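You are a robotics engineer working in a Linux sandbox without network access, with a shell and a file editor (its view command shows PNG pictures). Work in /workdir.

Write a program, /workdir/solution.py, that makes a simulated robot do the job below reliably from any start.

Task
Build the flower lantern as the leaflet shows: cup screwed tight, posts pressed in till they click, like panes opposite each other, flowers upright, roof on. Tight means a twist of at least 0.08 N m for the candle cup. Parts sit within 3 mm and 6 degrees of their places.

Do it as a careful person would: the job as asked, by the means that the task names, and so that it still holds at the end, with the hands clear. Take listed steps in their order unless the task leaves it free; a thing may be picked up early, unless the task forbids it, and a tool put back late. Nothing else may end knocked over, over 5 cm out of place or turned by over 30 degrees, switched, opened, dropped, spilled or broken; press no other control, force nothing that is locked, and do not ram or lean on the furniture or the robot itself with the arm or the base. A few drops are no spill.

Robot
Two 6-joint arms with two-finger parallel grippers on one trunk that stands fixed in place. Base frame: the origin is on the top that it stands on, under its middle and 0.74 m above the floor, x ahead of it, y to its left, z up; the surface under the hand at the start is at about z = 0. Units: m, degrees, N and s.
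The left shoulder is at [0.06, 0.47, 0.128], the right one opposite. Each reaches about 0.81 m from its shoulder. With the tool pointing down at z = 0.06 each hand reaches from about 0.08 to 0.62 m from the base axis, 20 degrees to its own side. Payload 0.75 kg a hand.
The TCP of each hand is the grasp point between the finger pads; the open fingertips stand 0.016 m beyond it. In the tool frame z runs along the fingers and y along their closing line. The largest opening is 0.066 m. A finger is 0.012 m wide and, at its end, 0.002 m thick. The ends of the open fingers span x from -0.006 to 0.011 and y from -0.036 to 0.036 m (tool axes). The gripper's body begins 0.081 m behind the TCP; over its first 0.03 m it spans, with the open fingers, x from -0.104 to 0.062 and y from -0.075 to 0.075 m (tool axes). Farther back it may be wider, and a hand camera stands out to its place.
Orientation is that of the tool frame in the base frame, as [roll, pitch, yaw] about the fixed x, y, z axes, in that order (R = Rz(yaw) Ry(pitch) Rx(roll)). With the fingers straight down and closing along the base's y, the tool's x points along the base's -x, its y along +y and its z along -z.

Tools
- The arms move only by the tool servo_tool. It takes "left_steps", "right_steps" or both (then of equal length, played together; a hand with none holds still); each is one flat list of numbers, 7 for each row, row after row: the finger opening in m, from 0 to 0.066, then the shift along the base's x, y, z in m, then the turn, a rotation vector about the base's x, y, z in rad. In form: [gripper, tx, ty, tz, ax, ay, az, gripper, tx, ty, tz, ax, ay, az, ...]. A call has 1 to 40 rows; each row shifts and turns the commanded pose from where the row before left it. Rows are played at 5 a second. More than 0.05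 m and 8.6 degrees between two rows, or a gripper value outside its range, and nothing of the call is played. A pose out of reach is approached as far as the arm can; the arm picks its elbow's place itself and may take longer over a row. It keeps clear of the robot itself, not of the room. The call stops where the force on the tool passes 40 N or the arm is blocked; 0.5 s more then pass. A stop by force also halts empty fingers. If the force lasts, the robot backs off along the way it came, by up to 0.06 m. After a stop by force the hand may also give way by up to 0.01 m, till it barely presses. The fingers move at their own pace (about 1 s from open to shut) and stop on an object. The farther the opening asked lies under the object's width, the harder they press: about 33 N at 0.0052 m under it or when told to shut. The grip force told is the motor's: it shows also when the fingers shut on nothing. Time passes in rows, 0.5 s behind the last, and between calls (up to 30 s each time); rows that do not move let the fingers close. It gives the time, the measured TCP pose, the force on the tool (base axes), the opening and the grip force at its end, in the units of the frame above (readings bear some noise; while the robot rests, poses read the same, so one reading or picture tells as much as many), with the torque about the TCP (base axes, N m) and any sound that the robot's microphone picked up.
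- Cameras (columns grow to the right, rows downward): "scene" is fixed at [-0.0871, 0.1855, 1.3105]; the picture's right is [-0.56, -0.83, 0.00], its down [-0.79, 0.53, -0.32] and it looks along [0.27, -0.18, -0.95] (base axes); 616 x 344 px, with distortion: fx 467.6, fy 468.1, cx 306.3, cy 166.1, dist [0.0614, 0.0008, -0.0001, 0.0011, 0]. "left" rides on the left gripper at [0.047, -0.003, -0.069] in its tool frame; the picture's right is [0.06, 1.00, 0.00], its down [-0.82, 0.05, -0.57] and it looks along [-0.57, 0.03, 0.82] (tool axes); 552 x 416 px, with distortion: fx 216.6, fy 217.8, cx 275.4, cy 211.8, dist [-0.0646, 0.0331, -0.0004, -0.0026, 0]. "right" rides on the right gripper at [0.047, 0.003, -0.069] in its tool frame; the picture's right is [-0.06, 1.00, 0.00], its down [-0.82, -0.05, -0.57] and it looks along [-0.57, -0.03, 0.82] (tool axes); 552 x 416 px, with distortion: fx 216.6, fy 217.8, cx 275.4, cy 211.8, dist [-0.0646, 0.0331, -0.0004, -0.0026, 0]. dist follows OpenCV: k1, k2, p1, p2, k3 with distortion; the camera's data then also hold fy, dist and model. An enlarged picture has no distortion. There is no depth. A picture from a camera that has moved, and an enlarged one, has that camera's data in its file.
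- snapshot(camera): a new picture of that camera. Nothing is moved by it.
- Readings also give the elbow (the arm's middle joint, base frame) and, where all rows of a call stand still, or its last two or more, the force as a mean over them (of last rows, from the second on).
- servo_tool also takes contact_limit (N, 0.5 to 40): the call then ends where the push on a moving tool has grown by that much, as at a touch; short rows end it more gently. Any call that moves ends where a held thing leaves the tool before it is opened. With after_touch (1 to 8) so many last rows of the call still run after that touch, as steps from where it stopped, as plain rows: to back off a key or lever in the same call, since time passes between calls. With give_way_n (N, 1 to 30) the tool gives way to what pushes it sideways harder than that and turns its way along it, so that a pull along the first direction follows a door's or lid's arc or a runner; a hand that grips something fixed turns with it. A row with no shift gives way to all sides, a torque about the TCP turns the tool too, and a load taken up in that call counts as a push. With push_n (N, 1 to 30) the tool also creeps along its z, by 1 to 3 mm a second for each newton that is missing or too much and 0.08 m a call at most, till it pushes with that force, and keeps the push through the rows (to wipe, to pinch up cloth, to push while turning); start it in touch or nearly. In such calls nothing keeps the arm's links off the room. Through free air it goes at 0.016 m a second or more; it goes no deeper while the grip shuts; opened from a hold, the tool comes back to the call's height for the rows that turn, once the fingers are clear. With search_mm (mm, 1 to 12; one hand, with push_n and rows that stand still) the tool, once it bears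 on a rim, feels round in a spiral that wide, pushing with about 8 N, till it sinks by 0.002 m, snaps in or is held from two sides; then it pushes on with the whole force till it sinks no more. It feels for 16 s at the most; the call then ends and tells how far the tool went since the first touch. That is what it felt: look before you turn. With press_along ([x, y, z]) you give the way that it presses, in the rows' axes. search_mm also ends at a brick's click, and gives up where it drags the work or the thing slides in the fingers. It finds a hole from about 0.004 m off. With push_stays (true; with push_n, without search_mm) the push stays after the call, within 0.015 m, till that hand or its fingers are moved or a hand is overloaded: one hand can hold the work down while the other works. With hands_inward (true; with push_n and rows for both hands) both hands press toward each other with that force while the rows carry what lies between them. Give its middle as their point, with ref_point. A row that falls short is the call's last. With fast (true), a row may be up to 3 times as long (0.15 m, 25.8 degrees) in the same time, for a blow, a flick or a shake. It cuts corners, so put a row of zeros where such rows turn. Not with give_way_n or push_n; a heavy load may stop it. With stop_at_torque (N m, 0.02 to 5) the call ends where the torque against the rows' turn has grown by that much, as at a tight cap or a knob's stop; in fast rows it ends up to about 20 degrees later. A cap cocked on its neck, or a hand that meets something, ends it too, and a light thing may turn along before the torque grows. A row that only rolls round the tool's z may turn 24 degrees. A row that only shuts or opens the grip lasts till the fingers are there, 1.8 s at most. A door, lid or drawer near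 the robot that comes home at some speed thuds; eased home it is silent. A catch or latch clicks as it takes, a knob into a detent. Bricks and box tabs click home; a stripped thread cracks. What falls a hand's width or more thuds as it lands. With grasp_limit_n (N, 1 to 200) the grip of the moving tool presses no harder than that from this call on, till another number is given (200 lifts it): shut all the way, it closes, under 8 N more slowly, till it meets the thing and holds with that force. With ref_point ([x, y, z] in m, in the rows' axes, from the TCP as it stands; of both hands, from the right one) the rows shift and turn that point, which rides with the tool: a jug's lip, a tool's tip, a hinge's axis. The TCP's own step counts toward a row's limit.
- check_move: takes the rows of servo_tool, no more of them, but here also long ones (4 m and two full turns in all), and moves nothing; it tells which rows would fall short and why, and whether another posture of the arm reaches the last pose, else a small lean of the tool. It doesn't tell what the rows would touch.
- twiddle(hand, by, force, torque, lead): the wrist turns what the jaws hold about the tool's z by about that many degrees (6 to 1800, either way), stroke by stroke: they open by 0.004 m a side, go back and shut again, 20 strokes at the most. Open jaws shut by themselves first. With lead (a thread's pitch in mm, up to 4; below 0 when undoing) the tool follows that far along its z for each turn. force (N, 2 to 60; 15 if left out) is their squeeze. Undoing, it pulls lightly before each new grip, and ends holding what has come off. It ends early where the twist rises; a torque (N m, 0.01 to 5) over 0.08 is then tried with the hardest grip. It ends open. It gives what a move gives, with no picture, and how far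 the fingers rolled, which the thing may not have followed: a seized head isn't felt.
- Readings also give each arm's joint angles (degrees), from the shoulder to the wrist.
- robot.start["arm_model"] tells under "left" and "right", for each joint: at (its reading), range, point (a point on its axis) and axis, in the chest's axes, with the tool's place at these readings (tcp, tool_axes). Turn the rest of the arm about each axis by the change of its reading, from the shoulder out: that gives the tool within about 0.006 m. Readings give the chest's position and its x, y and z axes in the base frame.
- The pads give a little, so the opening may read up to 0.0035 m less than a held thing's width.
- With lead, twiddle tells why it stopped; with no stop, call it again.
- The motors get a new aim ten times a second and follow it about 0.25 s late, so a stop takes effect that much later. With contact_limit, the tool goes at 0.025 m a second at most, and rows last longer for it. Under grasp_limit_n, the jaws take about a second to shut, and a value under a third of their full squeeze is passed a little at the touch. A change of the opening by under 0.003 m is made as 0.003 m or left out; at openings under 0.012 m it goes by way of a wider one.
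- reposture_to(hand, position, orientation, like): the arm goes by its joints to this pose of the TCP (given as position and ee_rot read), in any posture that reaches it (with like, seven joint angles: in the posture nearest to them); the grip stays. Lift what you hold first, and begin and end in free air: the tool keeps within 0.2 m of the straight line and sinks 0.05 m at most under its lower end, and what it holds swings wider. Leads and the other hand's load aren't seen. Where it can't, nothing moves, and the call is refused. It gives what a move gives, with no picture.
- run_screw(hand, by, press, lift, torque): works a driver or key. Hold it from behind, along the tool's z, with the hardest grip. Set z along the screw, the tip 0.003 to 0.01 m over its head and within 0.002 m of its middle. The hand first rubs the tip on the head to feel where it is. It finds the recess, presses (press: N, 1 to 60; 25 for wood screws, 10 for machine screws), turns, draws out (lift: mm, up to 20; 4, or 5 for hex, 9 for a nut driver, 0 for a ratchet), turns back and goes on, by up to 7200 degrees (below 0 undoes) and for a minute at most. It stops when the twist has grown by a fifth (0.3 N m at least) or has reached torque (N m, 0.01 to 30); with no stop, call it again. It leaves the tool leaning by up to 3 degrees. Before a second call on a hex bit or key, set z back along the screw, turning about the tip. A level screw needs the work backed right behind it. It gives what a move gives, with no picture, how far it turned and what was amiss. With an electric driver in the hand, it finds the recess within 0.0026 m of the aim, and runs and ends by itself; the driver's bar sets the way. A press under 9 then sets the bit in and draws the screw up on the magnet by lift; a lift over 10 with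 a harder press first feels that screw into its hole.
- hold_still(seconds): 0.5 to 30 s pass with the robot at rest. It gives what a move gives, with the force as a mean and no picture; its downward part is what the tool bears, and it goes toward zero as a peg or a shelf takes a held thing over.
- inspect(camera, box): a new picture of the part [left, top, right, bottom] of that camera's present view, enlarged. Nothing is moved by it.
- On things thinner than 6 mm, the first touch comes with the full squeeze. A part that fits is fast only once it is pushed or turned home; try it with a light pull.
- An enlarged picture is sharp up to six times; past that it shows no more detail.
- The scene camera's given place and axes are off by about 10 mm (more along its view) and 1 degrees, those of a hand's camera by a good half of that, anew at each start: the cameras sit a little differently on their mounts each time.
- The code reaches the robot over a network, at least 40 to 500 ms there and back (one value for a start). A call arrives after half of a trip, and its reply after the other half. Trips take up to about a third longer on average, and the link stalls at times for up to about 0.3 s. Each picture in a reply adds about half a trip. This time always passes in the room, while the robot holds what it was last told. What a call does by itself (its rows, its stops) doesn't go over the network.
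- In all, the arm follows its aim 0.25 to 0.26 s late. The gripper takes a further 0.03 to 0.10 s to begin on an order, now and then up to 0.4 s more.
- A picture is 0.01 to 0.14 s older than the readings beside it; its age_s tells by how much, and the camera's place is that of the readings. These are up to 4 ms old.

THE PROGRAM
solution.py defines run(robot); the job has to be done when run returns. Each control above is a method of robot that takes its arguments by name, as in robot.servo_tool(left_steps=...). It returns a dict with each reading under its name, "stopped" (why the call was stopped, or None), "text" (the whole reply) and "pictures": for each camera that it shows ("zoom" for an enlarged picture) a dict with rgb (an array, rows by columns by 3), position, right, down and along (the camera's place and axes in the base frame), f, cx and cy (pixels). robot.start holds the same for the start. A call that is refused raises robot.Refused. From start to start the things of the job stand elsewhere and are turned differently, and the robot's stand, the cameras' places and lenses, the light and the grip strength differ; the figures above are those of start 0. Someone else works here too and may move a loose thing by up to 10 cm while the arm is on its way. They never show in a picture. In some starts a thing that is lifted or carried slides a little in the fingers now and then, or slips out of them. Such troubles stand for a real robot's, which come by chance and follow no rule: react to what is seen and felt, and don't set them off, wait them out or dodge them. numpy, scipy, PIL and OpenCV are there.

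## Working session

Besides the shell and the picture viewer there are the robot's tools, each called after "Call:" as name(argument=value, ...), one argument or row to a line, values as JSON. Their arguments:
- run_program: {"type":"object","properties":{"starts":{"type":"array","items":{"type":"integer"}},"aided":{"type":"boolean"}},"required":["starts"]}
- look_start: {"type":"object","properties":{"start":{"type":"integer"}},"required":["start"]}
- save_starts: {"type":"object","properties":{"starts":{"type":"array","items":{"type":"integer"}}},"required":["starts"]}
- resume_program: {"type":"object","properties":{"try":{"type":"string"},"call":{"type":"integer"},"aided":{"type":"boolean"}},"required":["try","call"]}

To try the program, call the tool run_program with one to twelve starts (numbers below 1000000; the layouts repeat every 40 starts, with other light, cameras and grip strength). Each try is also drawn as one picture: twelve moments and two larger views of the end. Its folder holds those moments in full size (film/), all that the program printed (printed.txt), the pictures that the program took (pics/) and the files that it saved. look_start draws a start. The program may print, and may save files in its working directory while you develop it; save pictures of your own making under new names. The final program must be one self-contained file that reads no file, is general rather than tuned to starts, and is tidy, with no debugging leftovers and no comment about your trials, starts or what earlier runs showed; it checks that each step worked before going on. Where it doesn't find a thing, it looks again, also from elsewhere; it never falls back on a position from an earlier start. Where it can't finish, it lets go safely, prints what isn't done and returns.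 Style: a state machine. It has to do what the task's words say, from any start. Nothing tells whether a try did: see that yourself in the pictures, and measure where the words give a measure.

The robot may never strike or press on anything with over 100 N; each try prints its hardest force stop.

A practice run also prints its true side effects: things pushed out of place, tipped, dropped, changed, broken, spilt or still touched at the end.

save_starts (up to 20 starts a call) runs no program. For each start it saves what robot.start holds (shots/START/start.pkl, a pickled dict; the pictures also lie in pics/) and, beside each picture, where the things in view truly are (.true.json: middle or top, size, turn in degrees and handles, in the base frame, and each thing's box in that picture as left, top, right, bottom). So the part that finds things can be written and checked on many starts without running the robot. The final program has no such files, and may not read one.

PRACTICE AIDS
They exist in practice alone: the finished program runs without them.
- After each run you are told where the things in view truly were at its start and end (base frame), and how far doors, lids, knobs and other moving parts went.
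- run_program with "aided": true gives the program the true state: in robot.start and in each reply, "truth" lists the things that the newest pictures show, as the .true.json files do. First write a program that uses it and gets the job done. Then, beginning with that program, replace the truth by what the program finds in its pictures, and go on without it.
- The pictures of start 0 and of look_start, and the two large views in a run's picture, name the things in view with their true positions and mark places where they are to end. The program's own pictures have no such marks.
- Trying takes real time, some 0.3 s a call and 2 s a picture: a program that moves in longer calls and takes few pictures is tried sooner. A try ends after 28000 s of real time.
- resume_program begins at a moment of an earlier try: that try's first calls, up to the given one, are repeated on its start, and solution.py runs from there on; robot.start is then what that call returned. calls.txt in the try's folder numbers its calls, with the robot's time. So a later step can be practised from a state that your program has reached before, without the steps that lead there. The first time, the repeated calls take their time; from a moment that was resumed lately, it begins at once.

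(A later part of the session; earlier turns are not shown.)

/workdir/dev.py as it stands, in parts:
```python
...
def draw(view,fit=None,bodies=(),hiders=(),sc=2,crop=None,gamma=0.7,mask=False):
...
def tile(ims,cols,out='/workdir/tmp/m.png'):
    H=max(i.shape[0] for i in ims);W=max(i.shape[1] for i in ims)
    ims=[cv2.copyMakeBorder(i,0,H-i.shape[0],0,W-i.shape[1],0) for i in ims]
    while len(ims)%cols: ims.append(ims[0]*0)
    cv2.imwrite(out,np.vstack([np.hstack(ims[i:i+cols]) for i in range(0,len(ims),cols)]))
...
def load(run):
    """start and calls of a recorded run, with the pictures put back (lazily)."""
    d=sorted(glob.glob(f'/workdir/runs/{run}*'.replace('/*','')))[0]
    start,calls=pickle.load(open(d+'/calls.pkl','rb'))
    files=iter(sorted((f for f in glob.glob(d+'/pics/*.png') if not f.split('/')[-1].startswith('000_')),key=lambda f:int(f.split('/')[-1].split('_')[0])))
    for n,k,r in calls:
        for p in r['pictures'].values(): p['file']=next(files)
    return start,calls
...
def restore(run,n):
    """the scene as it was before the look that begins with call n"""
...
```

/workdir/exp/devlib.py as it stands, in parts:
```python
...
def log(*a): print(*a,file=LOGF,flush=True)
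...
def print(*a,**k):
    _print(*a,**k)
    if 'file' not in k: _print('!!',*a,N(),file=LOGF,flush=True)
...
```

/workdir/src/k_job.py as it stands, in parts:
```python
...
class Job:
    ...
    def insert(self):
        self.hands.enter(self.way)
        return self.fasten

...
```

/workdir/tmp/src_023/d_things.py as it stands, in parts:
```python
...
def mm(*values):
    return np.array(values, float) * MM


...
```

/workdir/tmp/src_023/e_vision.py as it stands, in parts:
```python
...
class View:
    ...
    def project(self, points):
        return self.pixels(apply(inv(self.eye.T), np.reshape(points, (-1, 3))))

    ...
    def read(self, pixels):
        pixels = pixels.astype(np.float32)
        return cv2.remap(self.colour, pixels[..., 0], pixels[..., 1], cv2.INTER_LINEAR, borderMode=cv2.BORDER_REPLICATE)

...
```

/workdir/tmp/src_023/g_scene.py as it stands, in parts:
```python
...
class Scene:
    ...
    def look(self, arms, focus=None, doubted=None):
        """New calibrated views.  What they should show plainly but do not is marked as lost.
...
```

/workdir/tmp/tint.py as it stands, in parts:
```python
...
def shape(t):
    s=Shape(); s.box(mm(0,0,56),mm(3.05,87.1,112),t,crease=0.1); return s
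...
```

Call:
run_program(
  starts=[1,8,29,30,31,34,35,36],
)

```text
start 1: the program ran to its end; ended at 831 s after 490 calls; force stops 0; side effects: none; picture: runs/024_start1/film.png
truly, at the start (base frame, m): lantern plinth middle [0.29, 0.016, 0.025], turned -95.0 degrees; beeswax candle middle [0.515, 0.277, 0.032], turned 170.0 degrees; lavender pane middle [0.337, -0.144, 0.067], turned -95.0 degrees; heather pane middle [0.327, -0.268, 0.067], turned -95.0 degrees; heather pane middle [0.217, -0.133, 0.067], turned -95.0 degrees; lavender pane middle [0.207, -0.258, 0.067], turned -95.0 degrees; lantern roof middle [0.336, 0.215, 0.04], turned -107.0 degrees; candle cup middle [0.169, 0.117, 0.024], turned 56.0 degrees; grooved post middle [0.231, 0.327, 0.081], turned -95.0 degrees; grooved post middle [0.291, 0.322, 0.081], turned -95.0 degrees; grooved post middle [0.351, 0.317, 0.081], turned -95.0 degrees; grooved post middle [0.41, 0.312, 0.081], turned -95.0 degrees; flower lantern work board middle [0.29, 0.016, 0.014], turned -95.0 degrees; flower lantern leaflet middle [0.579, -0.018, 0.133], turned -90.0 degrees; purple square bead middle [0.253, 0.45, 0.024], turned -42.0 degrees; pink fluted bead middle [0.383, 0.45, 0.023], turned -90.0 degrees
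truly, at the end (base frame, m): lantern plinth middle [0.29, 0.015, 0.025], turned -95.0 degrees; beeswax candle middle [0.29, 0.015, 0.075], turned 123.0 degrees; lavender pane middle [0.337, -0.144, 0.067], turned -95.0 degrees; heather pane middle [0.327, -0.269, 0.067], turned -95.0 degrees; heather pane middle [0.218, -0.134, 0.067], turned -95.0 degrees; lavender pane middle [0.207, -0.259, 0.067], turned -95.0 degrees; lantern roof middle [0.336, 0.214, 0.04], turned -107.0 degrees; candle cup middle [0.29, 0.015, 0.044], turned 60.0 degrees; grooved post middle [0.238, -0.029, 0.089], turned -95.0 degrees; grooved post middle [0.334, -0.037, 0.089], turned -95.0 degrees; grooved post middle [0.342, 0.059, 0.089], turned -95.0 degrees; grooved post middle [0.246, 0.067, 0.089], turned -95.0 degrees; purple square bead middle [0.253, 0.45, 0.024], turned -42.0 degrees; pink fluted bead middle [0.383, 0.45, 0.023], turned -90.0 degrees; green ball bead middle [0.243, 0.55, 0.029], turned -90.0 degrees; blue cone bead middle [0.383, 0.55, 0.025], turned -90.0 degrees
The cup is in place.
The candle is in place.
Setback in "fetch": let go on purpose
The post is in place.
The post is in place.
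The post is in place.
The post is in place.
The lantern is built.

start 8: the program crashed; ended at 604 s after 281 calls; force stops 0; side effects: none; picture: runs/024_start8/film.png
truly, at the start (base frame, m): lantern plinth middle [0.325, 0.053, 0.025], turned -81.0 degrees; beeswax candle middle [0.165, 0.28, 0.043], turned -142.0 degrees; lavender pane middle [0.409, -0.09, 0.067], turned -81.0 degrees; heather pane middle [0.429, -0.214, 0.067], turned -81.0 degrees; heather pane middle [0.291, -0.109, 0.067], turned -81.0 degrees; lavender pane middle [0.311, -0.233, 0.067], turned -81.0 degrees; lantern roof middle [0.351, 0.24, 0.04], turned -81.0 degrees; candle cup middle [0.149, 0.197, 0.019], turned 107.0 degrees; grooved post middle [0.192, 0.341, 0.081], turned -81.0 degrees; grooved post middle [0.252, 0.35, 0.081], turned -81.0 degrees; grooved post middle [0.311, 0.36, 0.081], turned -81.0 degrees; grooved post middle [0.37, 0.37, 0.081], turned -81.0 degrees; flower lantern work board middle [0.325, 0.053, 0.014], turned -81.0 degrees; flower lantern leaflet middle [0.632, 0.05, 0.133], turned -90.0 degrees; purple square bead middle [0.303, 0.5, 0.024], turned -42.0 degrees; pink fluted bead middle [0.433, 0.5, 0.023], turned -90.0 degrees
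truly, at the end (base frame, m): lantern plinth middle [0.326, 0.051, 0.025], turned -81.0 degrees; beeswax candle middle [0.326, 0.051, 0.075], turned -133.0 degrees; lavender pane middle [0.41, -0.091, 0.067], turned -81.0 degrees; heather pane middle [0.43, -0.214, 0.067], turned -81.0 degrees; heather pane middle [0.291, -0.11, 0.067], turned -81.0 degrees; lavender pane middle [0.311, -0.233, 0.067], turned -81.0 degrees; lantern roof middle [0.351, 0.239, 0.04], turned -81.0 degrees; candle cup middle [0.326, 0.051, 0.044], turned -173.0 degrees; grooved post middle [0.193, 0.34, 0.081], turned -81.0 degrees; grooved post middle [0.287, 0.217, 0.029], turned 9.0 degrees; grooved post middle [0.311, 0.359, 0.081], turned -81.0 degrees; grooved post middle [0.37, 0.369, 0.081], turned -81.0 degrees; flower lantern work board middle [0.325, 0.053, 0.014], turned -81.0 degrees; purple square bead middle [0.303, 0.5, 0.024], turned -42.0 degrees; pink fluted bead middle [0.433, 0.5, 0.023], turned -90.0 degrees; green ball bead middle [0.293, 0.6, 0.029], turned -90.0 degrees
The cup is in place.
The candle is in place.
Setback in "carry": let go on purpose
Traceback (most recent call last):
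  File "solution.py", line 2325, in run
    try: Job(robot).run()
         ~~~~~~~~~~~~~~^^
  File "solution.py", line 2041, in run
    state = state()
  File "solution.py", line 2101, in choose
    self.examine(part)
    ~~~~~~~~~~~~^^^^^^
  File "solution.py", line 2083, in examine
    self.finder.examine(part, views)
    ~~~~~~~~~~~~~~~~~~~^^^^^^^^^^^^^
  File "solution.py", line 1747, in examine
    self.find(part, views)
    ~~~~~~~~~^^^^^^^^^^^^^
  File "solution.py", line 1710, in find
    seen = self.best_fit(body, poses, views)
  File "solution.py", line 2271, in g
    r=f(s,*a,**k)
  File "solution.py", line 2293, in g
    try: return f(*a,**k)
                ~^^^^^^^^
  File "solution.py", line 1686, in best_fit
    seen = self.scene.measure(part, near, doubt, T, tries=1000)
  File "solution.py", line 2299, in measure
    T0=part.T if T is None else T; b=_measure(s,part,views,cov,T,tries,**k)
                                     ~~~~~~~~^^^^^^^^^^^^^^^^^^^^^^^^^^^^^^
  File "solution.py", line 1264, in measure
    body.support, body.count = fit.support[body], fit.count[body]
                               ~~~~~~~~~~~^^^^^^
KeyError: <<run_path>.Body object at 0x7f4f28e1e6d0>

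start 29: the program ran to its end; ended at 966 s after 470 calls; force stops 0; side effects: none; picture: runs/024_start29/film.png
truly, at the start (base frame, m): lantern plinth middle [0.303, 0.064, 0.025], turned -86.0 degrees; beeswax candle middle [0.179, 0.317, 0.043], turned 171.0 degrees; lavender pane middle [0.374, -0.087, 0.067], turned -86.0 degrees; heather pane middle [0.382, -0.212, 0.067], turned -86.0 degrees; heather pane middle [0.254, -0.095, 0.067], turned -86.0 degrees; lavender pane middle [0.262, -0.22, 0.067], turned -86.0 degrees; lantern roof middle [0.346, 0.247, 0.04], turned -86.0 degrees; candle cup middle [0.185, 0.218, 0.024], turned 14.0 degrees; grooved post middle [0.198, 0.362, 0.081], turned -86.0 degrees; grooved post middle [0.258, 0.366, 0.081], turned -86.0 degrees; grooved post middle [0.318, 0.37, 0.081], turned -86.0 degrees; grooved post middle [0.378, 0.374, 0.081], turned -86.0 degrees; flower lantern work board middle [0.303, 0.064, 0.014], turned -86.0 degrees; pink fluted bead middle [0.383, 0.5, 0.023], turned -90.0 degrees; purple square bead middle [0.253, 0.5, 0.024], turned -42.0 degrees; flower lantern leaflet middle [0.581, 0.06, 0.133], turned -90.0 degrees
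truly, at the end (base frame, m): lantern plinth middle [0.304, 0.061, 0.025], turned -86.0 degrees; beeswax candle middle [0.305, 0.061, 0.075], turned 176.0 degrees; lavender pane middle [0.374, -0.088, 0.067], turned -86.0 degrees; heather pane middle [0.382, -0.212, 0.067], turned -86.0 degrees; heather pane middle [0.254, -0.096, 0.067], turned -86.0 degrees; lavender pane middle [0.263, -0.221, 0.067], turned -86.0 degrees; lantern roof middle [0.346, 0.246, 0.04], turned -86.0 degrees; candle cup middle [0.304, 0.061, 0.044], turned 20.0 degrees; grooved post middle [0.259, 0.01, 0.089], turned -87.0 degrees; grooved post middle [0.355, 0.016, 0.089], turned -86.0 degrees; grooved post middle [0.349, 0.112, 0.089], turned -88.0 degrees; grooved post middle [0.253, 0.106, 0.089], turned -177.0 degrees; purple square bead middle [0.253, 0.5, 0.024], turned -42.0 degrees; pink fluted bead middle [0.383, 0.5, 0.023], turned -90.0 degrees; green ball bead middle [0.243, 0.6, 0.029], turned -90.0 degrees; flower lantern work board middle [0.303, 0.063, 0.014], turned -86.0 degrees
The cup is in place.
The candle is in place.
The post is in place.
The post is in place.
Setback in "fetch": let go on purpose
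The post is in place.
The post is in place.
The lantern is built.

start 30: the program crashed; ended at 925 s after 420 calls; force stops 1, the hardest at 40 N; side effects: none; picture: runs/024_start30/film.png
truly, at the start (base frame, m): lantern plinth middle [0.363, -0.05, 0.025], turned -90.0 degrees; beeswax candle middle [0.172, 0.184, 0.032], turned -125.0 degrees; lavender pane middle [0.423, -0.205, 0.067], turned -90.0 degrees; heather pane middle [0.423, -0.33, 0.067], turned -90.0 degrees; heather pane middle [0.303, -0.205, 0.067], turned -90.0 degrees; lavender pane middle [0.303, -0.33, 0.067], turned -90.0 degrees; lantern roof middle [0.414, 0.113, 0.04], turned 20.0 degrees; candle cup middle [0.258, 0.034, 0.024], turned 95.0 degrees; grooved post middle [0.278, 0.255, 0.081], turned -90.0 degrees; grooved post middle [0.338, 0.255, 0.081], turned -90.0 degrees; grooved post middle [0.398, 0.255, 0.081], turned -90.0 degrees; grooved post middle [0.458, 0.255, 0.081], turned -90.0 degrees; flower lantern work board middle [0.363, -0.05, 0.014], turned -90.0 degrees; purple square bead middle [0.303, 0.4, 0.024], turned -42.0 degrees; pink fluted bead middle [0.433, 0.4, 0.023], turned -90.0 degrees; flower lantern leaflet middle [0.632, -0.05, 0.133], turned -90.0 degrees
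truly, at the end (base frame, m): lantern plinth middle [0.365, -0.047, 0.025], turned -91.0 degrees; beeswax candle middle [0.365, -0.046, 0.075], turned -110.0 degrees; lavender pane middle [0.424, -0.204, 0.067], turned -90.0 degrees; heather pane middle [0.424, -0.329, 0.067], turned -90.0 degrees; heather pane middle [0.304, -0.204, 0.067], turned -90.0 degrees; lavender pane middle [0.304, -0.329, 0.067], turned -90.0 degrees; lantern roof middle [0.414, 0.114, 0.04], turned 20.0 degrees; candle cup middle [0.365, -0.047, 0.044], turned 80.0 degrees; grooved post middle [0.453, -0.017, 0.019], turned 108.0 degrees; grooved post middle [0.338, 0.256, 0.081], turned -90.0 degrees; grooved post middle [0.398, 0.256, 0.081], turned -90.0 degrees; grooved post middle [0.458, 0.256, 0.081], turned -90.0 degrees; flower lantern work board middle [0.364, -0.049, 0.014], turned -90.0 degrees; pink fluted bead middle [0.433, 0.4, 0.023], turned -90.0 degrees; purple square bead middle [0.303, 0.4, 0.024], turned -42.0 degrees; flower lantern leaflet middle [0.632, -0.05, 0.133], turned -90.0 degrees
The cup is in place.
The candle is in place.
Setback in "fetch": let go on purpose
Setback in "carry": stopped in row 2 (left hand): the force on the tool passed its limit at 40 N (the readings are from after the stop); the commanded pose is now the measured one
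Setback in "choose": the post is not where it was
Traceback (most recent call last):
  File "solution.py", line 2325, in run
    try: Job(robot).run()
         ~~~~~~~~~~~~~~^^
  File "solution.py", line 2041, in run
    state = state()
  File "solution.py", line 2101, in choose
    self.examine(part)
    ~~~~~~~~~~~~^^^^^^
  File "solution.py", line 2083, in examine
    self.finder.examine(part, views)
    ~~~~~~~~~~~~~~~~~~~^^^^^^^^^^^^^
  File "solution.py", line 1747, in examine
    self.find(part, views)
    ~~~~~~~~~^^^^^^^^^^^^^
  File "solution.py", line 1710, in find
    seen = self.best_fit(body, poses, views)
  File "solution.py", line 2271, in g
    r=f(s,*a,**k)
  File "solution.py", line 2293, in g
    try: return f(*a,**k)
                ~^^^^^^^^
  File "solution.py", line 1686, in best_fit
    seen = self.scene.measure(part, near, doubt, T, tries=1000)
  File "solution.py", line 2299, in measure
    T0=part.T if T is None else T; b=_measure(s,part,views,cov,T,tries,**k)
                                     ~~~~~~~~^^^^^^^^^^^^^^^^^^^^^^^^^^^^^^
  File "solution.py", line 1264, in measure
    body.support, body.count = fit.support[body], fit.count[body]
                               ~~~~~~~~~~~^^^^^^
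KeyError: <<run_path>.Body object at 0x7f54537492d0>

start 31: the program crashed; ended at 1419 s after 649 calls; force stops 0; side effects: none; picture: runs/024_start31/film.png
truly, at the start (base frame, m): lantern plinth middle [0.266, -0.042, 0.025], turned -88.0 degrees; beeswax candle middle [0.218, 0.205, 0.043], turned -62.0 degrees; lavender pane middle [0.331, -0.195, 0.067], turned -88.0 degrees; heather pane middle [0.335, -0.32, 0.067], turned -88.0 degrees; heather pane middle [0.211, -0.199, 0.067], turned -88.0 degrees; lavender pane middle [0.215, -0.324, 0.067], turned -88.0 degrees; lantern roof middle [0.34, 0.167, 0.04], turned 79.0 degrees; candle cup middle [0.095, 0.294, 0.014], turned -49.0 degrees; grooved post middle [0.171, 0.26, 0.081], turned -88.0 degrees; grooved post middle [0.23, 0.262, 0.081], turned -88.0 degrees; grooved post middle [0.29, 0.264, 0.081], turned -88.0 degrees; grooved post middle [0.35, 0.266, 0.081], turned -88.0 degrees; flower lantern work board middle [0.266, -0.042, 0.014], turned -88.0 degrees; flower lantern leaflet middle [0.567, -0.013, 0.133], turned -87.0 degrees; pink fluted bead middle [0.383, 0.4, 0.023], turned -90.0 degrees; purple square bead middle [0.253, 0.4, 0.024], turned -42.0 degrees
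truly, at the end (base frame, m): lantern plinth middle [0.267, -0.045, 0.025], turned -89.0 degrees; beeswax candle middle [0.267, -0.046, 0.075], turned -52.0 degrees; lavender pane middle [0.331, -0.195, 0.067], turned -88.0 degrees; heather pane middle [0.335, -0.32, 0.067], turned -88.0 degrees; heather pane middle [0.211, -0.199, 0.067], turned -88.0 degrees; lavender pane middle [0.216, -0.324, 0.067], turned -88.0 degrees; lantern roof middle [0.34, 0.166, 0.04], turned 79.0 degrees; candle cup middle [0.267, -0.045, 0.044], turned -24.0 degrees; grooved post middle [0.22, -0.094, 0.089], turned -89.0 degrees; grooved post middle [0.283, 0.078, 0.034], turned -89.0 degrees; grooved post middle [0.316, -0.092, 0.089], turned -89.0 degrees; grooved post middle [0.314, 0.004, 0.089], turned -89.0 degrees; purple square bead middle [0.253, 0.4, 0.024], turned -42.0 degrees; pink fluted bead middle [0.383, 0.4, 0.023], turned -90.0 degrees; flower lantern work board middle [0.266, -0.042, 0.014], turned -88.0 degrees; green ball bead middle [0.243, 0.5, 0.029], turned -90.0 degrees
The cup is in place.
Setback in "choose": the candle is not where it was
The candle is in place.
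Setback in "carry": let go on purpose
Setback in "choose": the post is not where it was
Setback in "choose": the post is not where it was
Setback in "choose": the post is not where it was
Setback in "choose": the post is not where it was
Setback in "choose": the post is not where it was
Setback in "choose": the post is not where it was
Setback in "choose": the post is not where it was
The post is in place.
The post is in place.
The post is in place.
Setback in "choose": no hand can take the post
Traceback (most recent call last):
  File "solution.py", line 2325, in run
    try: Job(robot).run()
         ~~~~~~~~~~~~~~^^
  File "solution.py", line 2041, in run
    state = state()
  File "solution.py", line 2101, in choose
    self.examine(part)
    ~~~~~~~~~~~~^^^^^^
  File "solution.py", line 2083, in examine
    self.finder.examine(part, views)
    ~~~~~~~~~~~~~~~~~~~^^^^^^^^^^^^^
  File "solution.py", line 1747, in examine
    self.find(part, views)
    ~~~~~~~~~^^^^^^^^^^^^^
  File "solution.py", line 1710, in find
    seen = self.best_fit(body, poses, views)
  File "solution.py", line 2271, in g
    r=f(s,*a,**k)
  File "solution.py", line 2293, in g
    try: return f(*a,**k)
                ~^^^^^^^^
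  File "solution.py", line 1686, in best_fit
    seen = self.scene.measure(part, near, doubt, T, tries=1000)
  File "solution.py", line 2299, in measure
    T0=part.T if T is None else T; b=_measure(s,part,views,cov,T,tries,**k)
                                     ~~~~~~~~^^^^^^^^^^^^^^^^^^^^^^^^^^^^^^
  File "solution.py", line 1264, in measure
    body.support, body.count = fit.support[body], fit.count[body]
                               ~~~~~~~~~~~^^^^^^
KeyError: <<run_path>.Body object at 0x7ff8eef1e1d0>

start 34: the program ran to its end; ended at 976 s after 501 calls; force stops 0; side effects: none; picture: runs/024_start34/film.png
truly, at the start (base frame, m): lantern plinth middle [0.263, 0.044, 0.025], turned -91.0 degrees; beeswax candle middle [0.444, 0.41, 0.032], turned -71.0 degrees; lavender pane middle [0.32, -0.113, 0.067], turned -91.0 degrees; heather pane middle [0.316, -0.238, 0.067], turned -91.0 degrees; heather pane middle [0.2, -0.11, 0.067], turned -91.0 degrees; lavender pane middle [0.196, -0.234, 0.067], turned -91.0 degrees; lantern roof middle [0.323, 0.222, 0.04], turned -91.0 degrees; candle cup middle [0.173, 0.245, 0.024], turned -123.0 degrees; grooved post middle [0.186, 0.351, 0.081], turned -91.0 degrees; grooved post middle [0.246, 0.349, 0.081], turned -91.0 degrees; grooved post middle [0.306, 0.348, 0.081], turned -91.0 degrees; grooved post middle [0.366, 0.346, 0.081], turned -91.0 degrees; flower lantern work board middle [0.263, 0.044, 0.014], turned -91.0 degrees; flower lantern leaflet middle [0.56, 0.027, 0.133], turned -83.0 degrees; purple square bead middle [0.253, 0.5, 0.024], turned -42.0 degrees; pink fluted bead middle [0.383, 0.5, 0.023], turned -90.0 degrees
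truly, at the end (base frame, m): lantern plinth middle [0.265, 0.041, 0.025], turned -92.0 degrees; beeswax candle middle [0.265, 0.041, 0.075], turned -140.0 degrees; lavender pane middle [0.32, -0.113, 0.067], turned -91.0 degrees; heather pane middle [0.317, -0.238, 0.067], turned -91.0 degrees; heather pane middle [0.2, -0.11, 0.067], turned -91.0 degrees; lavender pane middle [0.197, -0.235, 0.067], turned -91.0 degrees; lantern roof middle [0.323, 0.222, 0.04], turned -91.0 degrees; candle cup middle [0.265, 0.041, 0.044], turned -129.0 degrees; grooved post middle [0.216, -0.005, 0.089], turned -91.0 degrees; grooved post middle [0.312, -0.008, 0.089], turned -91.0 degrees; grooved post middle [0.314, 0.088, 0.089], turned -92.0 degrees; grooved post middle [0.218, 0.091, 0.089], turned -91.0 degrees; purple square bead middle [0.253, 0.5, 0.024], turned -42.0 degrees; pink fluted bead middle [0.383, 0.5, 0.023], turned -90.0 degrees; blue cone bead middle [0.383, 0.6, 0.025], turned -90.0 degrees; flower lantern work board middle [0.264, 0.043, 0.014], turned -91.0 degrees
The cup is in place.
Setback in "fetch": the candle is not where it was
The candle is in place.
Setback in "carry": let go on purpose
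The post is in place.
The post is in place.
The post is in place.
The post is in place.
The lantern is built.

start 35: the program crashed; ended at 919 s after 495 calls; force stops 0; side effects: none; picture: runs/024_start35/film.png
truly, at the start (base frame, m): lantern plinth middle [0.363, 0.0, 0.025], turned -90.0 degrees; beeswax candle middle [0.356, 0.361, 0.032], turned 1.0 degrees; lavender pane middle [0.423, -0.155, 0.067], turned -90.0 degrees; heather pane middle [0.423, -0.28, 0.067], turned -90.0 degrees; heather pane middle [0.303, -0.155, 0.067], turned -90.0 degrees; lavender pane middle [0.303, -0.28, 0.067], turned -90.0 degrees; lantern roof middle [0.377, 0.173, 0.04], turned -105.0 degrees; candle cup middle [0.182, 0.182, 0.013], turned -99.0 degrees; grooved post middle [0.278, 0.305, 0.081], turned -90.0 degrees; grooved post middle [0.338, 0.305, 0.081], turned -90.0 degrees; grooved post middle [0.398, 0.305, 0.081], turned -90.0 degrees; grooved post middle [0.458, 0.305, 0.081], turned -90.0 degrees; flower lantern work board middle [0.363, 0.0, 0.014], turned -90.0 degrees; purple square bead middle [0.303, 0.45, 0.024], turned -42.0 degrees; pink fluted bead middle [0.433, 0.45, 0.023], turned -90.0 degrees; flower lantern leaflet middle [0.621, -0.002, 0.133], turned -91.0 degrees
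truly, at the end (base frame, m): lantern plinth middle [0.366, -0.004, 0.025], turned -92.0 degrees; beeswax candle middle [0.365, -0.004, 0.075], turned -46.0 degrees; lavender pane middle [0.423, -0.155, 0.067], turned -90.0 degrees; heather pane middle [0.423, -0.28, 0.067], turned -90.0 degrees; heather pane middle [0.303, -0.155, 0.067], turned -90.0 degrees; lavender pane middle [0.303, -0.28, 0.067], turned -90.0 degrees; lantern roof middle [0.377, 0.173, 0.04], turned -105.0 degrees; candle cup middle [0.366, -0.004, 0.044], turned -86.0 degrees; grooved post middle [0.412, -0.053, 0.089], turned -93.0 degrees; grooved post middle [0.316, -0.05, 0.089], turned -92.0 degrees; grooved post middle [0.415, 0.043, 0.089], turned -92.0 degrees; grooved post middle [0.456, 0.274, 0.028], turned -163.0 degrees; purple square bead middle [0.303, 0.45, 0.024], turned -42.0 degrees; pink fluted bead middle [0.433, 0.45, 0.023], turned -90.0 degrees; flower lantern work board middle [0.363, 0.0, 0.014], turned -90.0 degrees; green ball bead middle [0.293, 0.55, 0.029], turned -90.0 degrees
The cup is in place.
The candle is in place.
The post is in place.
The post is in place.
The post is in place.
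Setback in "carry": let go on purpose
Traceback (most recent call last):
  File "solution.py", line 2325, in run
    try: Job(robot).run()
         ~~~~~~~~~~~~~~^^
  File "solution.py", line 2041, in run
    state = state()
  File "solution.py", line 2101, in choose
    self.examine(part)
    ~~~~~~~~~~~~^^^^^^
  File "solution.py", line 2083, in examine
    self.finder.examine(part, views)
    ~~~~~~~~~~~~~~~~~~~^^^^^^^^^^^^^
  File "solution.py", line 1747, in examine
    self.find(part, views)
    ~~~~~~~~~^^^^^^^^^^^^^
  File "solution.py", line 1710, in find
    seen = self.best_fit(body, poses, views)
  File "solution.py", line 2271, in g
    r=f(s,*a,**k)
  File "solution.py", line 2293, in g
    try: return f(*a,**k)
                ~^^^^^^^^
  File "solution.py", line 1686, in best_fit
    seen = self.scene.measure(part, near, doubt, T, tries=1000)
  File "solution.py", line 2299, in measure
    T0=part.T if T is None else T; b=_measure(s,part,views,cov,T,tries,**k)
                                     ~~~~~~~~^^^^^^^^^^^^^^^^^^^^^^^^^^^^^^
  File "solution.py", line 1264, in measure
    body.support, body.count = fit.support[body], fit.count[body]
                               ~~~~~~~~~~~^^^^^^
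KeyError: <<run_path>.Body object at 0x7f553eda8850>

start 36: the program crashed; ended at 1107 s after 426 calls; force stops 0; side effects: none; picture: runs/024_start36/film.png
truly, at the start (base frame, m): lantern plinth middle [0.294, -0.035, 0.025], turned -89.0 degrees; beeswax candle middle [0.513, 0.318, 0.032], turned 122.0 degrees; lavender pane middle [0.357, -0.189, 0.067], turned -89.0 degrees; heather pane middle [0.36, -0.314, 0.067], turned -89.0 degrees; heather pane middle [0.237, -0.192, 0.067], turned -89.0 degrees; lavender pane middle [0.24, -0.316, 0.067], turned -89.0 degrees; lantern roof middle [0.298, 0.152, 0.04], turned -114.0 degrees; candle cup middle [0.117, 0.082, 0.013], turned 126.0 degrees; grooved post middle [0.201, 0.268, 0.081], turned -89.0 degrees; grooved post middle [0.261, 0.269, 0.081], turned -89.0 degrees; grooved post middle [0.321, 0.271, 0.081], turned -89.0 degrees; grooved post middle [0.381, 0.272, 0.081], turned -89.0 degrees; flower lantern work board middle [0.294, -0.035, 0.014], turned -89.0 degrees; flower lantern leaflet middle [0.567, -0.043, 0.133], turned -91.0 degrees; pink fluted bead middle [0.383, 0.45, 0.023], turned -90.0 degrees; purple square bead middle [0.253, 0.45, 0.024], turned -42.0 degrees
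truly, at the end (base frame, m): lantern plinth middle [0.295, -0.037, 0.025], turned -90.0 degrees; beeswax candle middle [0.296, -0.038, 0.075], turned 77.0 degrees; lavender pane middle [0.358, -0.189, 0.067], turned -89.0 degrees; heather pane middle [0.361, -0.314, 0.067], turned -89.0 degrees; heather pane middle [0.238, -0.192, 0.067], turned -89.0 degrees; lavender pane middle [0.241, -0.317, 0.067], turned -89.0 degrees; lantern roof middle [0.298, 0.151, 0.04], turned -114.0 degrees; candle cup middle [0.295, -0.037, 0.044], turned 127.0 degrees; grooved post middle [0.202, 0.267, 0.081], turned -89.0 degrees; grooved post middle [0.252, 0.357, 0.008], turned -63.0 degrees; grooved post middle [0.321, 0.27, 0.081], turned -92.0 degrees; grooved post middle [0.382, 0.271, 0.081], turned -89.0 degrees; flower lantern work board middle [0.294, -0.036, 0.014], turned -89.0 degrees; purple square bead middle [0.253, 0.45, 0.024], turned -42.0 degrees; flower lantern leaflet middle [0.567, -0.043, 0.133], turned -91.0 degrees; pink fluted bead middle [0.383, 0.45, 0.023], turned -90.0 degrees
The cup is in place.
The candle is in place.
Setback in "carry": let go on purpose
Setback in "choose": the post is not where it was
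Setback in "choose": the post is not where it was
Setback in "choose": the post is not where it was
Setback in "choose": the post is not where it was
Setback in "choose": the post is not where it was
Traceback (most recent call last):
  File "solution.py", line 2325, in run
    try: Job(robot).run()
         ~~~~~~~~~~~~~~^^
  File "solution.py", line 2041, in run
    state = state()
  File "solution.py", line 2101, in choose
    self.examine(part)
    ~~~~~~~~~~~~^^^^^^
  File "solution.py", line 2083, in examine
    self.finder.examine(part, views)
    ~~~~~~~~~~~~~~~~~~~^^^^^^^^^^^^^
  File "solution.py", line 1747, in examine
    self.find(part, views)
    ~~~~~~~~~^^^^^^^^^^^^^
  File "solution.py", line 1710, in find
    seen = self.best_fit(body, poses, views)
  File "solution.py", line 2271, in g
    r=f(s,*a,**k)
  File "solution.py", line 2293, in g
    try: return f(*a,**k)
                ~^^^^^^^^
  File "solution.py", line 1686, in best_fit
    seen = self.scene.measure(part, near, doubt, T, tries=1000)
  File "solution.py", line 2299, in measure
    T0=part.T if T is None else T; b=_measure(s,part,views,cov,T,tries,**k)
                                     ~~~~~~~~^^^^^^^^^^^^^^^^^^^^^^^^^^^^^^
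  File "solution.py", line 1264, in measure
    body.support, body.count = fit.support[body], fit.count[body]
                               ~~~~~~~~~~~^^^^^^
KeyError: <<run_path>.Body object at 0x7fac30dbc6d0>
```

```bash
cd /workdir && for s in 1 29 34 8 30 35; do echo "=== $s"; grep -A60 DROPPED runs/024_start$s/log.txt | grep -v "calib\|^  File\|^    [a-z~^]\|^      " | cut -c1-200 | head -$([ $s = 30 ] && echo 24 || echo 13); done
```

```text
=== 1
   DROPPED #279 post [270.62 318.39  24.  ]
!! Setback in "fetch": let go on purpose #279
> recover #279 t 548.6
> carry #283 t 552.3
   hover #288 True 3.8,3.6,23.9|-0 1.3,-0.7,24.0|5 (2)
   measure post #294 [7.2, 3.7, -0.2, 2.0, -3.4, -0.1] sup 0.66 n 499
   measure post #294 [7.6, 3.6, -5.5, 1.9, -3.6, 1.4] sup 0.71 n 509
   measure post #294 [8.1, 2.1, -13.2, 0.6, -3.8, 3.5] sup 0.69 n 502
   hover #300 True 0.6,-2.2,22.0|1 0.8,1.1,25.5|-3 (6)
   measure post #306 [12.5, -0.2, 0.1, -0.2, -6.2, -0.6] sup 0.70 n 564
   measure post #306 [13.3, -1.1, -5.7, -0.6, -6.2, -0.3] sup 0.90 n 582
   hover #308 True 1.8,-1.4,30.6|-5 0.3,0.6,23.7|-5 (2)
   measure post #314 [-0.1, -0.0, 0.2, -0.1, 0.0, -0.4] sup 0.87 n 564
=== 29
   DROPPED #350 post [310.3  380.19  45.02]
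!! Setback in "fetch": let go on purpose #350
> recover #350 t 743.2
> search #357 t 752.2
   found post #366 [310.05 379.99  10.31] tilt 7 sup 0.87/116 score 1.33
   found post #375 [309.79 379.78  10.5 ] tilt 7 sup 0.96/519 score 1.42
== fetch #375 post left direct cost 0.0 tilt 0 short 0
   measure post #381 [0.6, 0.3, 1.4, -0.1, 0.0, -1.1] sup 0.92 n 241
   picked #386 gap 15.4 grip 23.0
> carry #388 t 825.9
   hover #392 True -0.3,0.3,22.6|-1 (1)
   measure post #398 [1.5, -3.7, -0.9, -1.7, -0.6, 1.3] sup 0.95 n 604
   hover #400 True 1.3,-2.0,21.2|-2 0.0,0.1,21.6|-2 (2)
=== 34
   DROPPED #280 post [267.73 348.06  62.45]
!! Setback in "carry": let go on purpose #280
> recover #280 t 628.8
> search #287 t 636.5
   found post #297 [272.52 350.69  21.1 ] tilt 2 sup 0.81/102 score 1.27
   found post #305 [271.75 349.48  21.52] tilt 2 sup 0.81/752 score 1.27
== fetch #305 post left direct cost 0.1 tilt 10 short 0
   measure post #311 [-0.6, -0.7, 1.2, 0.1, 0.0, 0.1] sup 0.90 n 156
   picked #316 gap 15.0 grip 33.1
> carry #318 t 708.4
   hover #327 True -1.4,1.4,21.7|-4 -0.0,-0.7,25.7|-4 (6)
   measure post #333 [0.4, 0.1, 0.0, 0.1, -0.0, 0.4] sup 0.80 n 521
> insert #333 t 732.4
=== 8
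   DROPPED #257 post [324.8  257.76 115.49]
!! Setback in "carry": let go on purpose #257
> recover #257 t 557.5
> search #263 t 563.4
   found post #273 [248.55 231.99  14.94] tilt 79 sup 0.57/161 score 0.97
Traceback (most recent call last):
KeyError: <<run_path>.Body object at 0x7f4f28e1e6d0>

cpu 53 wall 708
=== 30
   DROPPED #363 post [282.78 266.17  36.33]
!! Setback in "fetch": let go on purpose #363
> recover #363 t 768.8
> carry #367 t 773.5
    #375 servo_tool STOP stopped in row 2 (left hand): the force on the tool passed its limit at 40 N (the readings are from after the stop); the commanded pose is now the measured one []
   hover #375 exc 2.6,-5.0,37.5|34 1.6,-5.3,37.6|-1 (5)
!! Setback in "carry": stopped in row 2 (left hand): the force on the tool passed its limit at 40 N (the readings are from after the stop); the commanded pose is now the measured one #375
> recover #375 t 801.6
> search #381 t 809.8
   found post #391 [335.66 134.74  21.65] tilt 97 sup 0.88/47 score 1.28
   found post #399 None
!! Setback in "choose": the post is not where it was #399
> recover #399 t 865.4
> search #403 t 876.5
   found post #412 [340.73 130.98  13.57] tilt 93 sup 0.93/48 score 1.33
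Traceback (most recent call last):
KeyError: <<run_path>.Body object at 0x7f54537492d0>

cpu 62 wall 958
=== 35
   DROPPED #470 post [426.56 162.64  83.63]
!! Setback in "carry": let go on purpose #470
> recover #470 t 863.6
> search #476 t 870.8
   found post #486 [373.75 231.51  14.09] tilt 94 sup 0.88/20 score 1.28
Traceback (most recent call last):
KeyError: <<run_path>.Body object at 0x7f553eda8850>

cpu 73 wall 1063
```

```bash
cd /workdir && for s in 31 36; do echo "=== $s"; grep -A200 DROPPED runs/024_start$s/log.txt | grep "DROPPED\|found\|!!\|^> search\|== fetch" | cut -c1-150 | head -40; done; cat dev.py tmp/near.py tmp/pics.py
```

```text
=== 31
   DROPPED #302 post [268.36 155.92 114.64]
!! Setback in "carry": let go on purpose #302
> search #308 t 695.7
   found post #319 [283.78 140.57  15.15] tilt 92 sup 0.78/86 score 1.18
   found post #327 None
!! Setback in "choose": the post is not where it was #327
> search #331 t 759.7
   found post #340 [284.35 140.34  11.36] tilt 90 sup 0.72/31 score 1.12
   found post #349 None
!! Setback in "choose": the post is not where it was #349
> search #353 t 812.9
   found post #362 [286.38 126.49   7.61] tilt 86 sup 0.78/74 score 1.18
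   found post #371 None
!! Setback in "choose": the post is not where it was #371
> search #375 t 868.1
   found post #385 [308.55 264.49  15.06] tilt 92 sup 0.82/50 score 1.22
   found post #393 None
!! Setback in "choose": the post is not where it was #393
> search #397 t 925.2
   found post #406 [320.77 295.43  12.34] tilt 90 sup 0.64/62 score 1.04
   found post #414 None
!! Setback in "choose": the post is not where it was #414
> search #418 t 979.2
   found post #427 [288.03 157.77  12.27] tilt 90 sup 0.65/87 score 1.05
   found post #435 None
!! Setback in "choose": the post is not where it was #435
> search #439 t 1031.9
   found post #448 [284.57 143.02  17.97] tilt 93 sup 0.75/126 score 1.15
   found post #457 None
!! Setback in "choose": the post is not where it was #457
> search #461 t 1082.0
   found post #470 [313.93 288.18  14.05] tilt 91 sup 0.71/84 score 1.11
   found post #479 [227.02 248.57   8.88] tilt 89 sup 0.67/219 score 1.07
== fetch #479 post left direct cost 0.9 tilt 20 short 0
!! The post is in place. #540
== fetch #540 post left direct cost 0.5 tilt 20 short 0
!! The post is in place. #593
== fetch #593 post left direct cost 0.1 tilt 0 short 0
!! The post is in place. #635
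!! Setback in "choose": no hand can take the post #635
=== 36
   DROPPED #291 post [288.85 245.83  96.85]
!! Setback in "carry": let go on purpose #291
> search #297 t 718.0
   found post #308 [247.89 112.31  11.89] tilt 89 sup 0.68/140 score 1.08
   found post #317 None
!! Setback in "choose": the post is not where it was #317
> search #321 t 794.5
   found post #331 [246.87 111.79   9.9 ] tilt 88 sup 0.72/70 score 1.12
   found post #339 None
!! Setback in "choose": the post is not where it was #339
> search #343 t 858.1
   found post #352 [252.11 121.82  13.27] tilt 91 sup 0.59/140 score 0.99
   found post #360 None
!! Setback in "choose": the post is not where it was #360
> search #364 t 919.0
   found post #373 [244.96 110.58  15.52] tilt 92 sup 0.69/89 score 1.09
   found post #381 None
!! Setback in "choose": the post is not where it was #381
> search #385 t 979.3
   found post #395 [245.9  108.56   9.22] tilt 88 sup 0.65/53 score 1.05
   found post #403 None
!! Setback in "choose": the post is not where it was #403
> search #407 t 1047.2
   found post #417 [319.5  225.9   14.09] tilt 94 sup 0.69/26 score 0.95
import glob,pickle,json
for f in sorted(glob.glob('/workdir/src/*.py')): exec(compile(open(f).read(),f,'exec'))
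np.set_printoptions(precision=3,suppress=True,linewidth=200)
def readpose(r,h): return pose(Rotation.from_euler('xyz',r[h+'_ee_rot'],degrees=True).as_matrix(),r[h+'_position'])
def campose(p):
    R=np.column_stack([p['right'],p['down'],p['along']]); u,_,v=np.linalg.svd(R)
    return pose(u@v,p['position'])
def draw(view,fit=None,bodies=(),hiders=(),sc=2,crop=None,gamma=0.7,mask=False):
    im=((view.rgb[:,:,::-1]/255.)**gamma*255).astype(np.uint8)
    if mask: im[view.blocked>0]=im[view.blocked>0]//2+np.array([60,0,0],np.uint8)
    im=cv2.resize(im,None,fx=sc,fy=sc,interpolation=cv2.INTER_CUBIC)
    def dot(p,c): cv2.circle(im,(int(((p[0]+.5)*sc-.5)*16),int(((p[1]+.5)*sc-.5)*16)),14,c,-1,cv2.LINE_AA,4)
    for b in bodies:
        for p in Match(view,b,hiders).at: dot(p,(255,255,0))
    if fit is not None:
        for m in fit.matches:
            if m.view is view:
                for p,f in zip(view.project(apply(m.body.T,m.points)),m.found): dot(p,(0,255,0) if f else (0,0,255))
    if crop is not None: im=im[int(crop[1]*sc):int(crop[3]*sc),int(crop[0]*sc):int(crop[2]*sc)]
    return im
def tile(ims,cols,out='/workdir/tmp/m.png'):
    H=max(i.shape[0] for i in ims);W=max(i.shape[1] for i in ims)
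    ims=[cv2.copyMakeBorder(i,0,H-i.shape[0],0,W-i.shape[1],0) for i in ims]
    while len(ims)%cols: ims.append(ims[0]*0)
    cv2.imwrite(out,np.vstack([np.hstack(ims[i:i+cols]) for i in range(0,len(ims),cols)]))
def mount(D,h):
    L=[l for l in D['log'] if l['tag'].startswith('finger') and l['cam']==h][:6]
    N=nudge(np.mean([as_six(inv(readpose(l['read'],h))@campose(l['pic'])) for l in D['log'] if l['cam']==h],0))
    eye=Body(None,N.copy(),spread(5*MM,0.6))
    Fit([(View(l['pic'],eye),Body(finger_shape(l['read'][h+'_finger_gap']),np.eye(4))) for l in L],[eye],tries=3000)
    return N,eye.T
def mask(v,M,gap):
    for s in(-1,1):
        for Q in finger_points(s,gap): v.block(apply(inv(M),Q),3*v.focal[0]/216)
def load(run):
    """start and calls of a recorded run, with the pictures put back (lazily)."""
    d=sorted(glob.glob(f'/workdir/runs/{run}*'.replace('/*','')))[0]
    start,calls=pickle.load(open(d+'/calls.pkl','rb'))
    files=iter(sorted((f for f in glob.glob(d+'/pics/*.png') if not f.split('/')[-1].startswith('000_')),key=lambda f:int(f.split('/')[-1].split('_')[0])))
    for n,k,r in calls:
        for p in r['pictures'].values(): p['file']=next(files)
    return start,calls
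def pic(calls,n): return cv2.imread(next(iter(calls[n-1][2]['pictures'].values()))['file'])
class Halt(BaseException): pass
class Replay:
    """gives back the recorded replies from call number first+1 on"""
    class Refused(Exception): pass
    def __init__(s,run,first=0,last=10**9):
        s.start,s.rec=load(run); s.n=first; s.last=last
    def __getattr__(s,name):
        def f(**k):
            if s.n>=min(s.last,len(s.rec)): raise Halt()
            n,k0,r=s.rec[s.n]; s.n+=1
            assert n==name,(s.n,n,name)
            if 'refused' in r: raise Replay.Refused(r['refused'])
            r=dict(r); r['pictures']={a:dict(p,rgb=cv2.imread(p['file'])[:,:,::-1].copy()) for a,p in r['pictures'].items()}
            return r
        return f
def restore(run,n):
    """the scene as it was before the look that begins with call n"""
    d=sorted(glob.glob(f'/workdir/runs/{run}*'.replace('/*','')))[0]; S=pickle.load(open(d+'/states.pkl','rb'))[n-1]
    robot=Replay(run); Arm.take_command=lambda s:None; sc=Scene(robot); robot.n=n-1
    sc.board=Body(board_shape(),S['board']); sc.lantern=Body(plinth_shape(),*S['lantern'])
    for k,d in S['parts']:
        p=Part([CUP,CANDLE,POST,PANE,ROOF][k],''); p.__dict__.update(d); sc.parts.append(p)
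    for p in sc.parts:
        if p.seat is not None: sc.set_seat(p,p.seat)
    for a,v in zip(sc.arms,S['arms']):
        a.__dict__.update(v); a.held=None if v['held'] is None else sc.parts[v['held']]
    return sc,S['args']
import sys; sys.path.insert(0,'/workdir')
from dev import *
run=sys.argv[1]; look=int(sys.argv[2])
S=pickle.load(open(f'runs/{run}/states.pkl','rb')); first=max(k for k in S if k<look)+1
sc,(arms,focus)=restore(run,first); sc.board.name='board'
s,c=pickle.load(open(f'runs/{run}/calls.pkl','rb')); arm=sc.arms[arms[0]]
for n in map(int,sys.argv[3:]):
    arm.note(c[n-1][2]); b=arm.balls(arm.q,arm.gap); out=[]
    for o in sc.bodies()+sc.surroundings([arm.tool[:3,3]]):
        O=Obstacles([o]); d=O.clearance(b)
        if d<0.03:
            k=int(np.argmin([O.clearance(x[None]) for x in b])); out.append((getattr(o,'name','fixed'),round(d*1e3,1),(apply(inv(arm.tool),b[k,:3])*1e3).round().tolist()))
    print(n,(arm.tool[:3,3]*1e3).round(1),'leeway %.1f'%(arm.leeway(arm.q)*1e3),out)
for n in map(int,sys.argv[3:]):
    arm.note(c[n-1][2])
    print(n,[(apply(inv(arm.tool)@p.T,mm((0,0,139),(0,0,127)))*1e3).round().tolist() for p in sc.parts[:2]])
import sys; sys.path.insert(0,'/workdir')
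from dev import *
s,c=load(sys.argv[1]); g=lambda im:((im/255.)**0.75*255).astype(np.uint8)
tile([cv2.flip(g(pic(c,int(n))),-1) for n in sys.argv[3:]],int(sys.argv[2]))
```

```bash
cd /workdir && cat > tmp/fallen.py <<'EOF'
import sys; sys.path.insert(0,'/workdir')
from dev import *
TRUE={8:(287,217,29),30:(453,-17,19),31:(283,78,34),35:(456,274,28),36:(252,357,8)}
def searches(s):
    """first look numbers of each search after the drop"""
    L=open(f'/workdir/runs/024_start{s}/log.txt').read().split('DROPPED')[1].split('\n')
    out=[]
    for l in L:
        if l.startswith('> search'): out.append([]); on=True
        elif l.startswith('   calib') and out and on: out[-1].append(int(l.split()[1][1:]))
        elif l.startswith('   found') or l.startswith('> '): on=False
    return out
def views_of(s,ends):
    run=f'024_start{s}'; S=pickle.load(open(f'/workdir/runs/{run}/states.pkl','rb')); views=[]
    for e in ends:
        n=max(k for k in S if k<e)+1
        sc,(arms,focus)=restore(run,n); sc.board.name='board'
        views+=sc.look([sc.arms[a] for a in arms],focus)
    return sc,views
if __name__=='__main__':
    ims=[]
    for s,p in TRUE.items():
        ends=searches(s)[0]; sc,views=views_of(s,ends); print(s,searches(s))
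        for v in views:
            u=v.project(mm(*p))[0]; im=cv2.copyMakeBorder(draw(v,sc=2,gamma=0.7),400,400,400,400,0)
            x,y=np.clip(u*2+400,[150,150],[im.shape[1]-150,im.shape[0]-150]).astype(int); ims.append(im[y-110:y+110,x-130:x+130])
    tile(ims,3)
EOF
OMP_NUM_THREADS=1 python tmp/fallen.py
```

```text
8 [[267, 270, 273]]
30 [[385, 388, 391], [406, 409, 412]]
31 [[313, 316, 319], [334, 337, 340], [356, 359, 362], [378, 382, 385], [400, 403, 406], [421, 424, 427], [442, 445, 448], [464, 467, 470]]
35 [[480, 483, 486]]
36 [[302, 305, 308], [325, 328, 331], [346, 349, 352], [367, 370, 373], [389, 392, 395], [411, 414, 417]]
```

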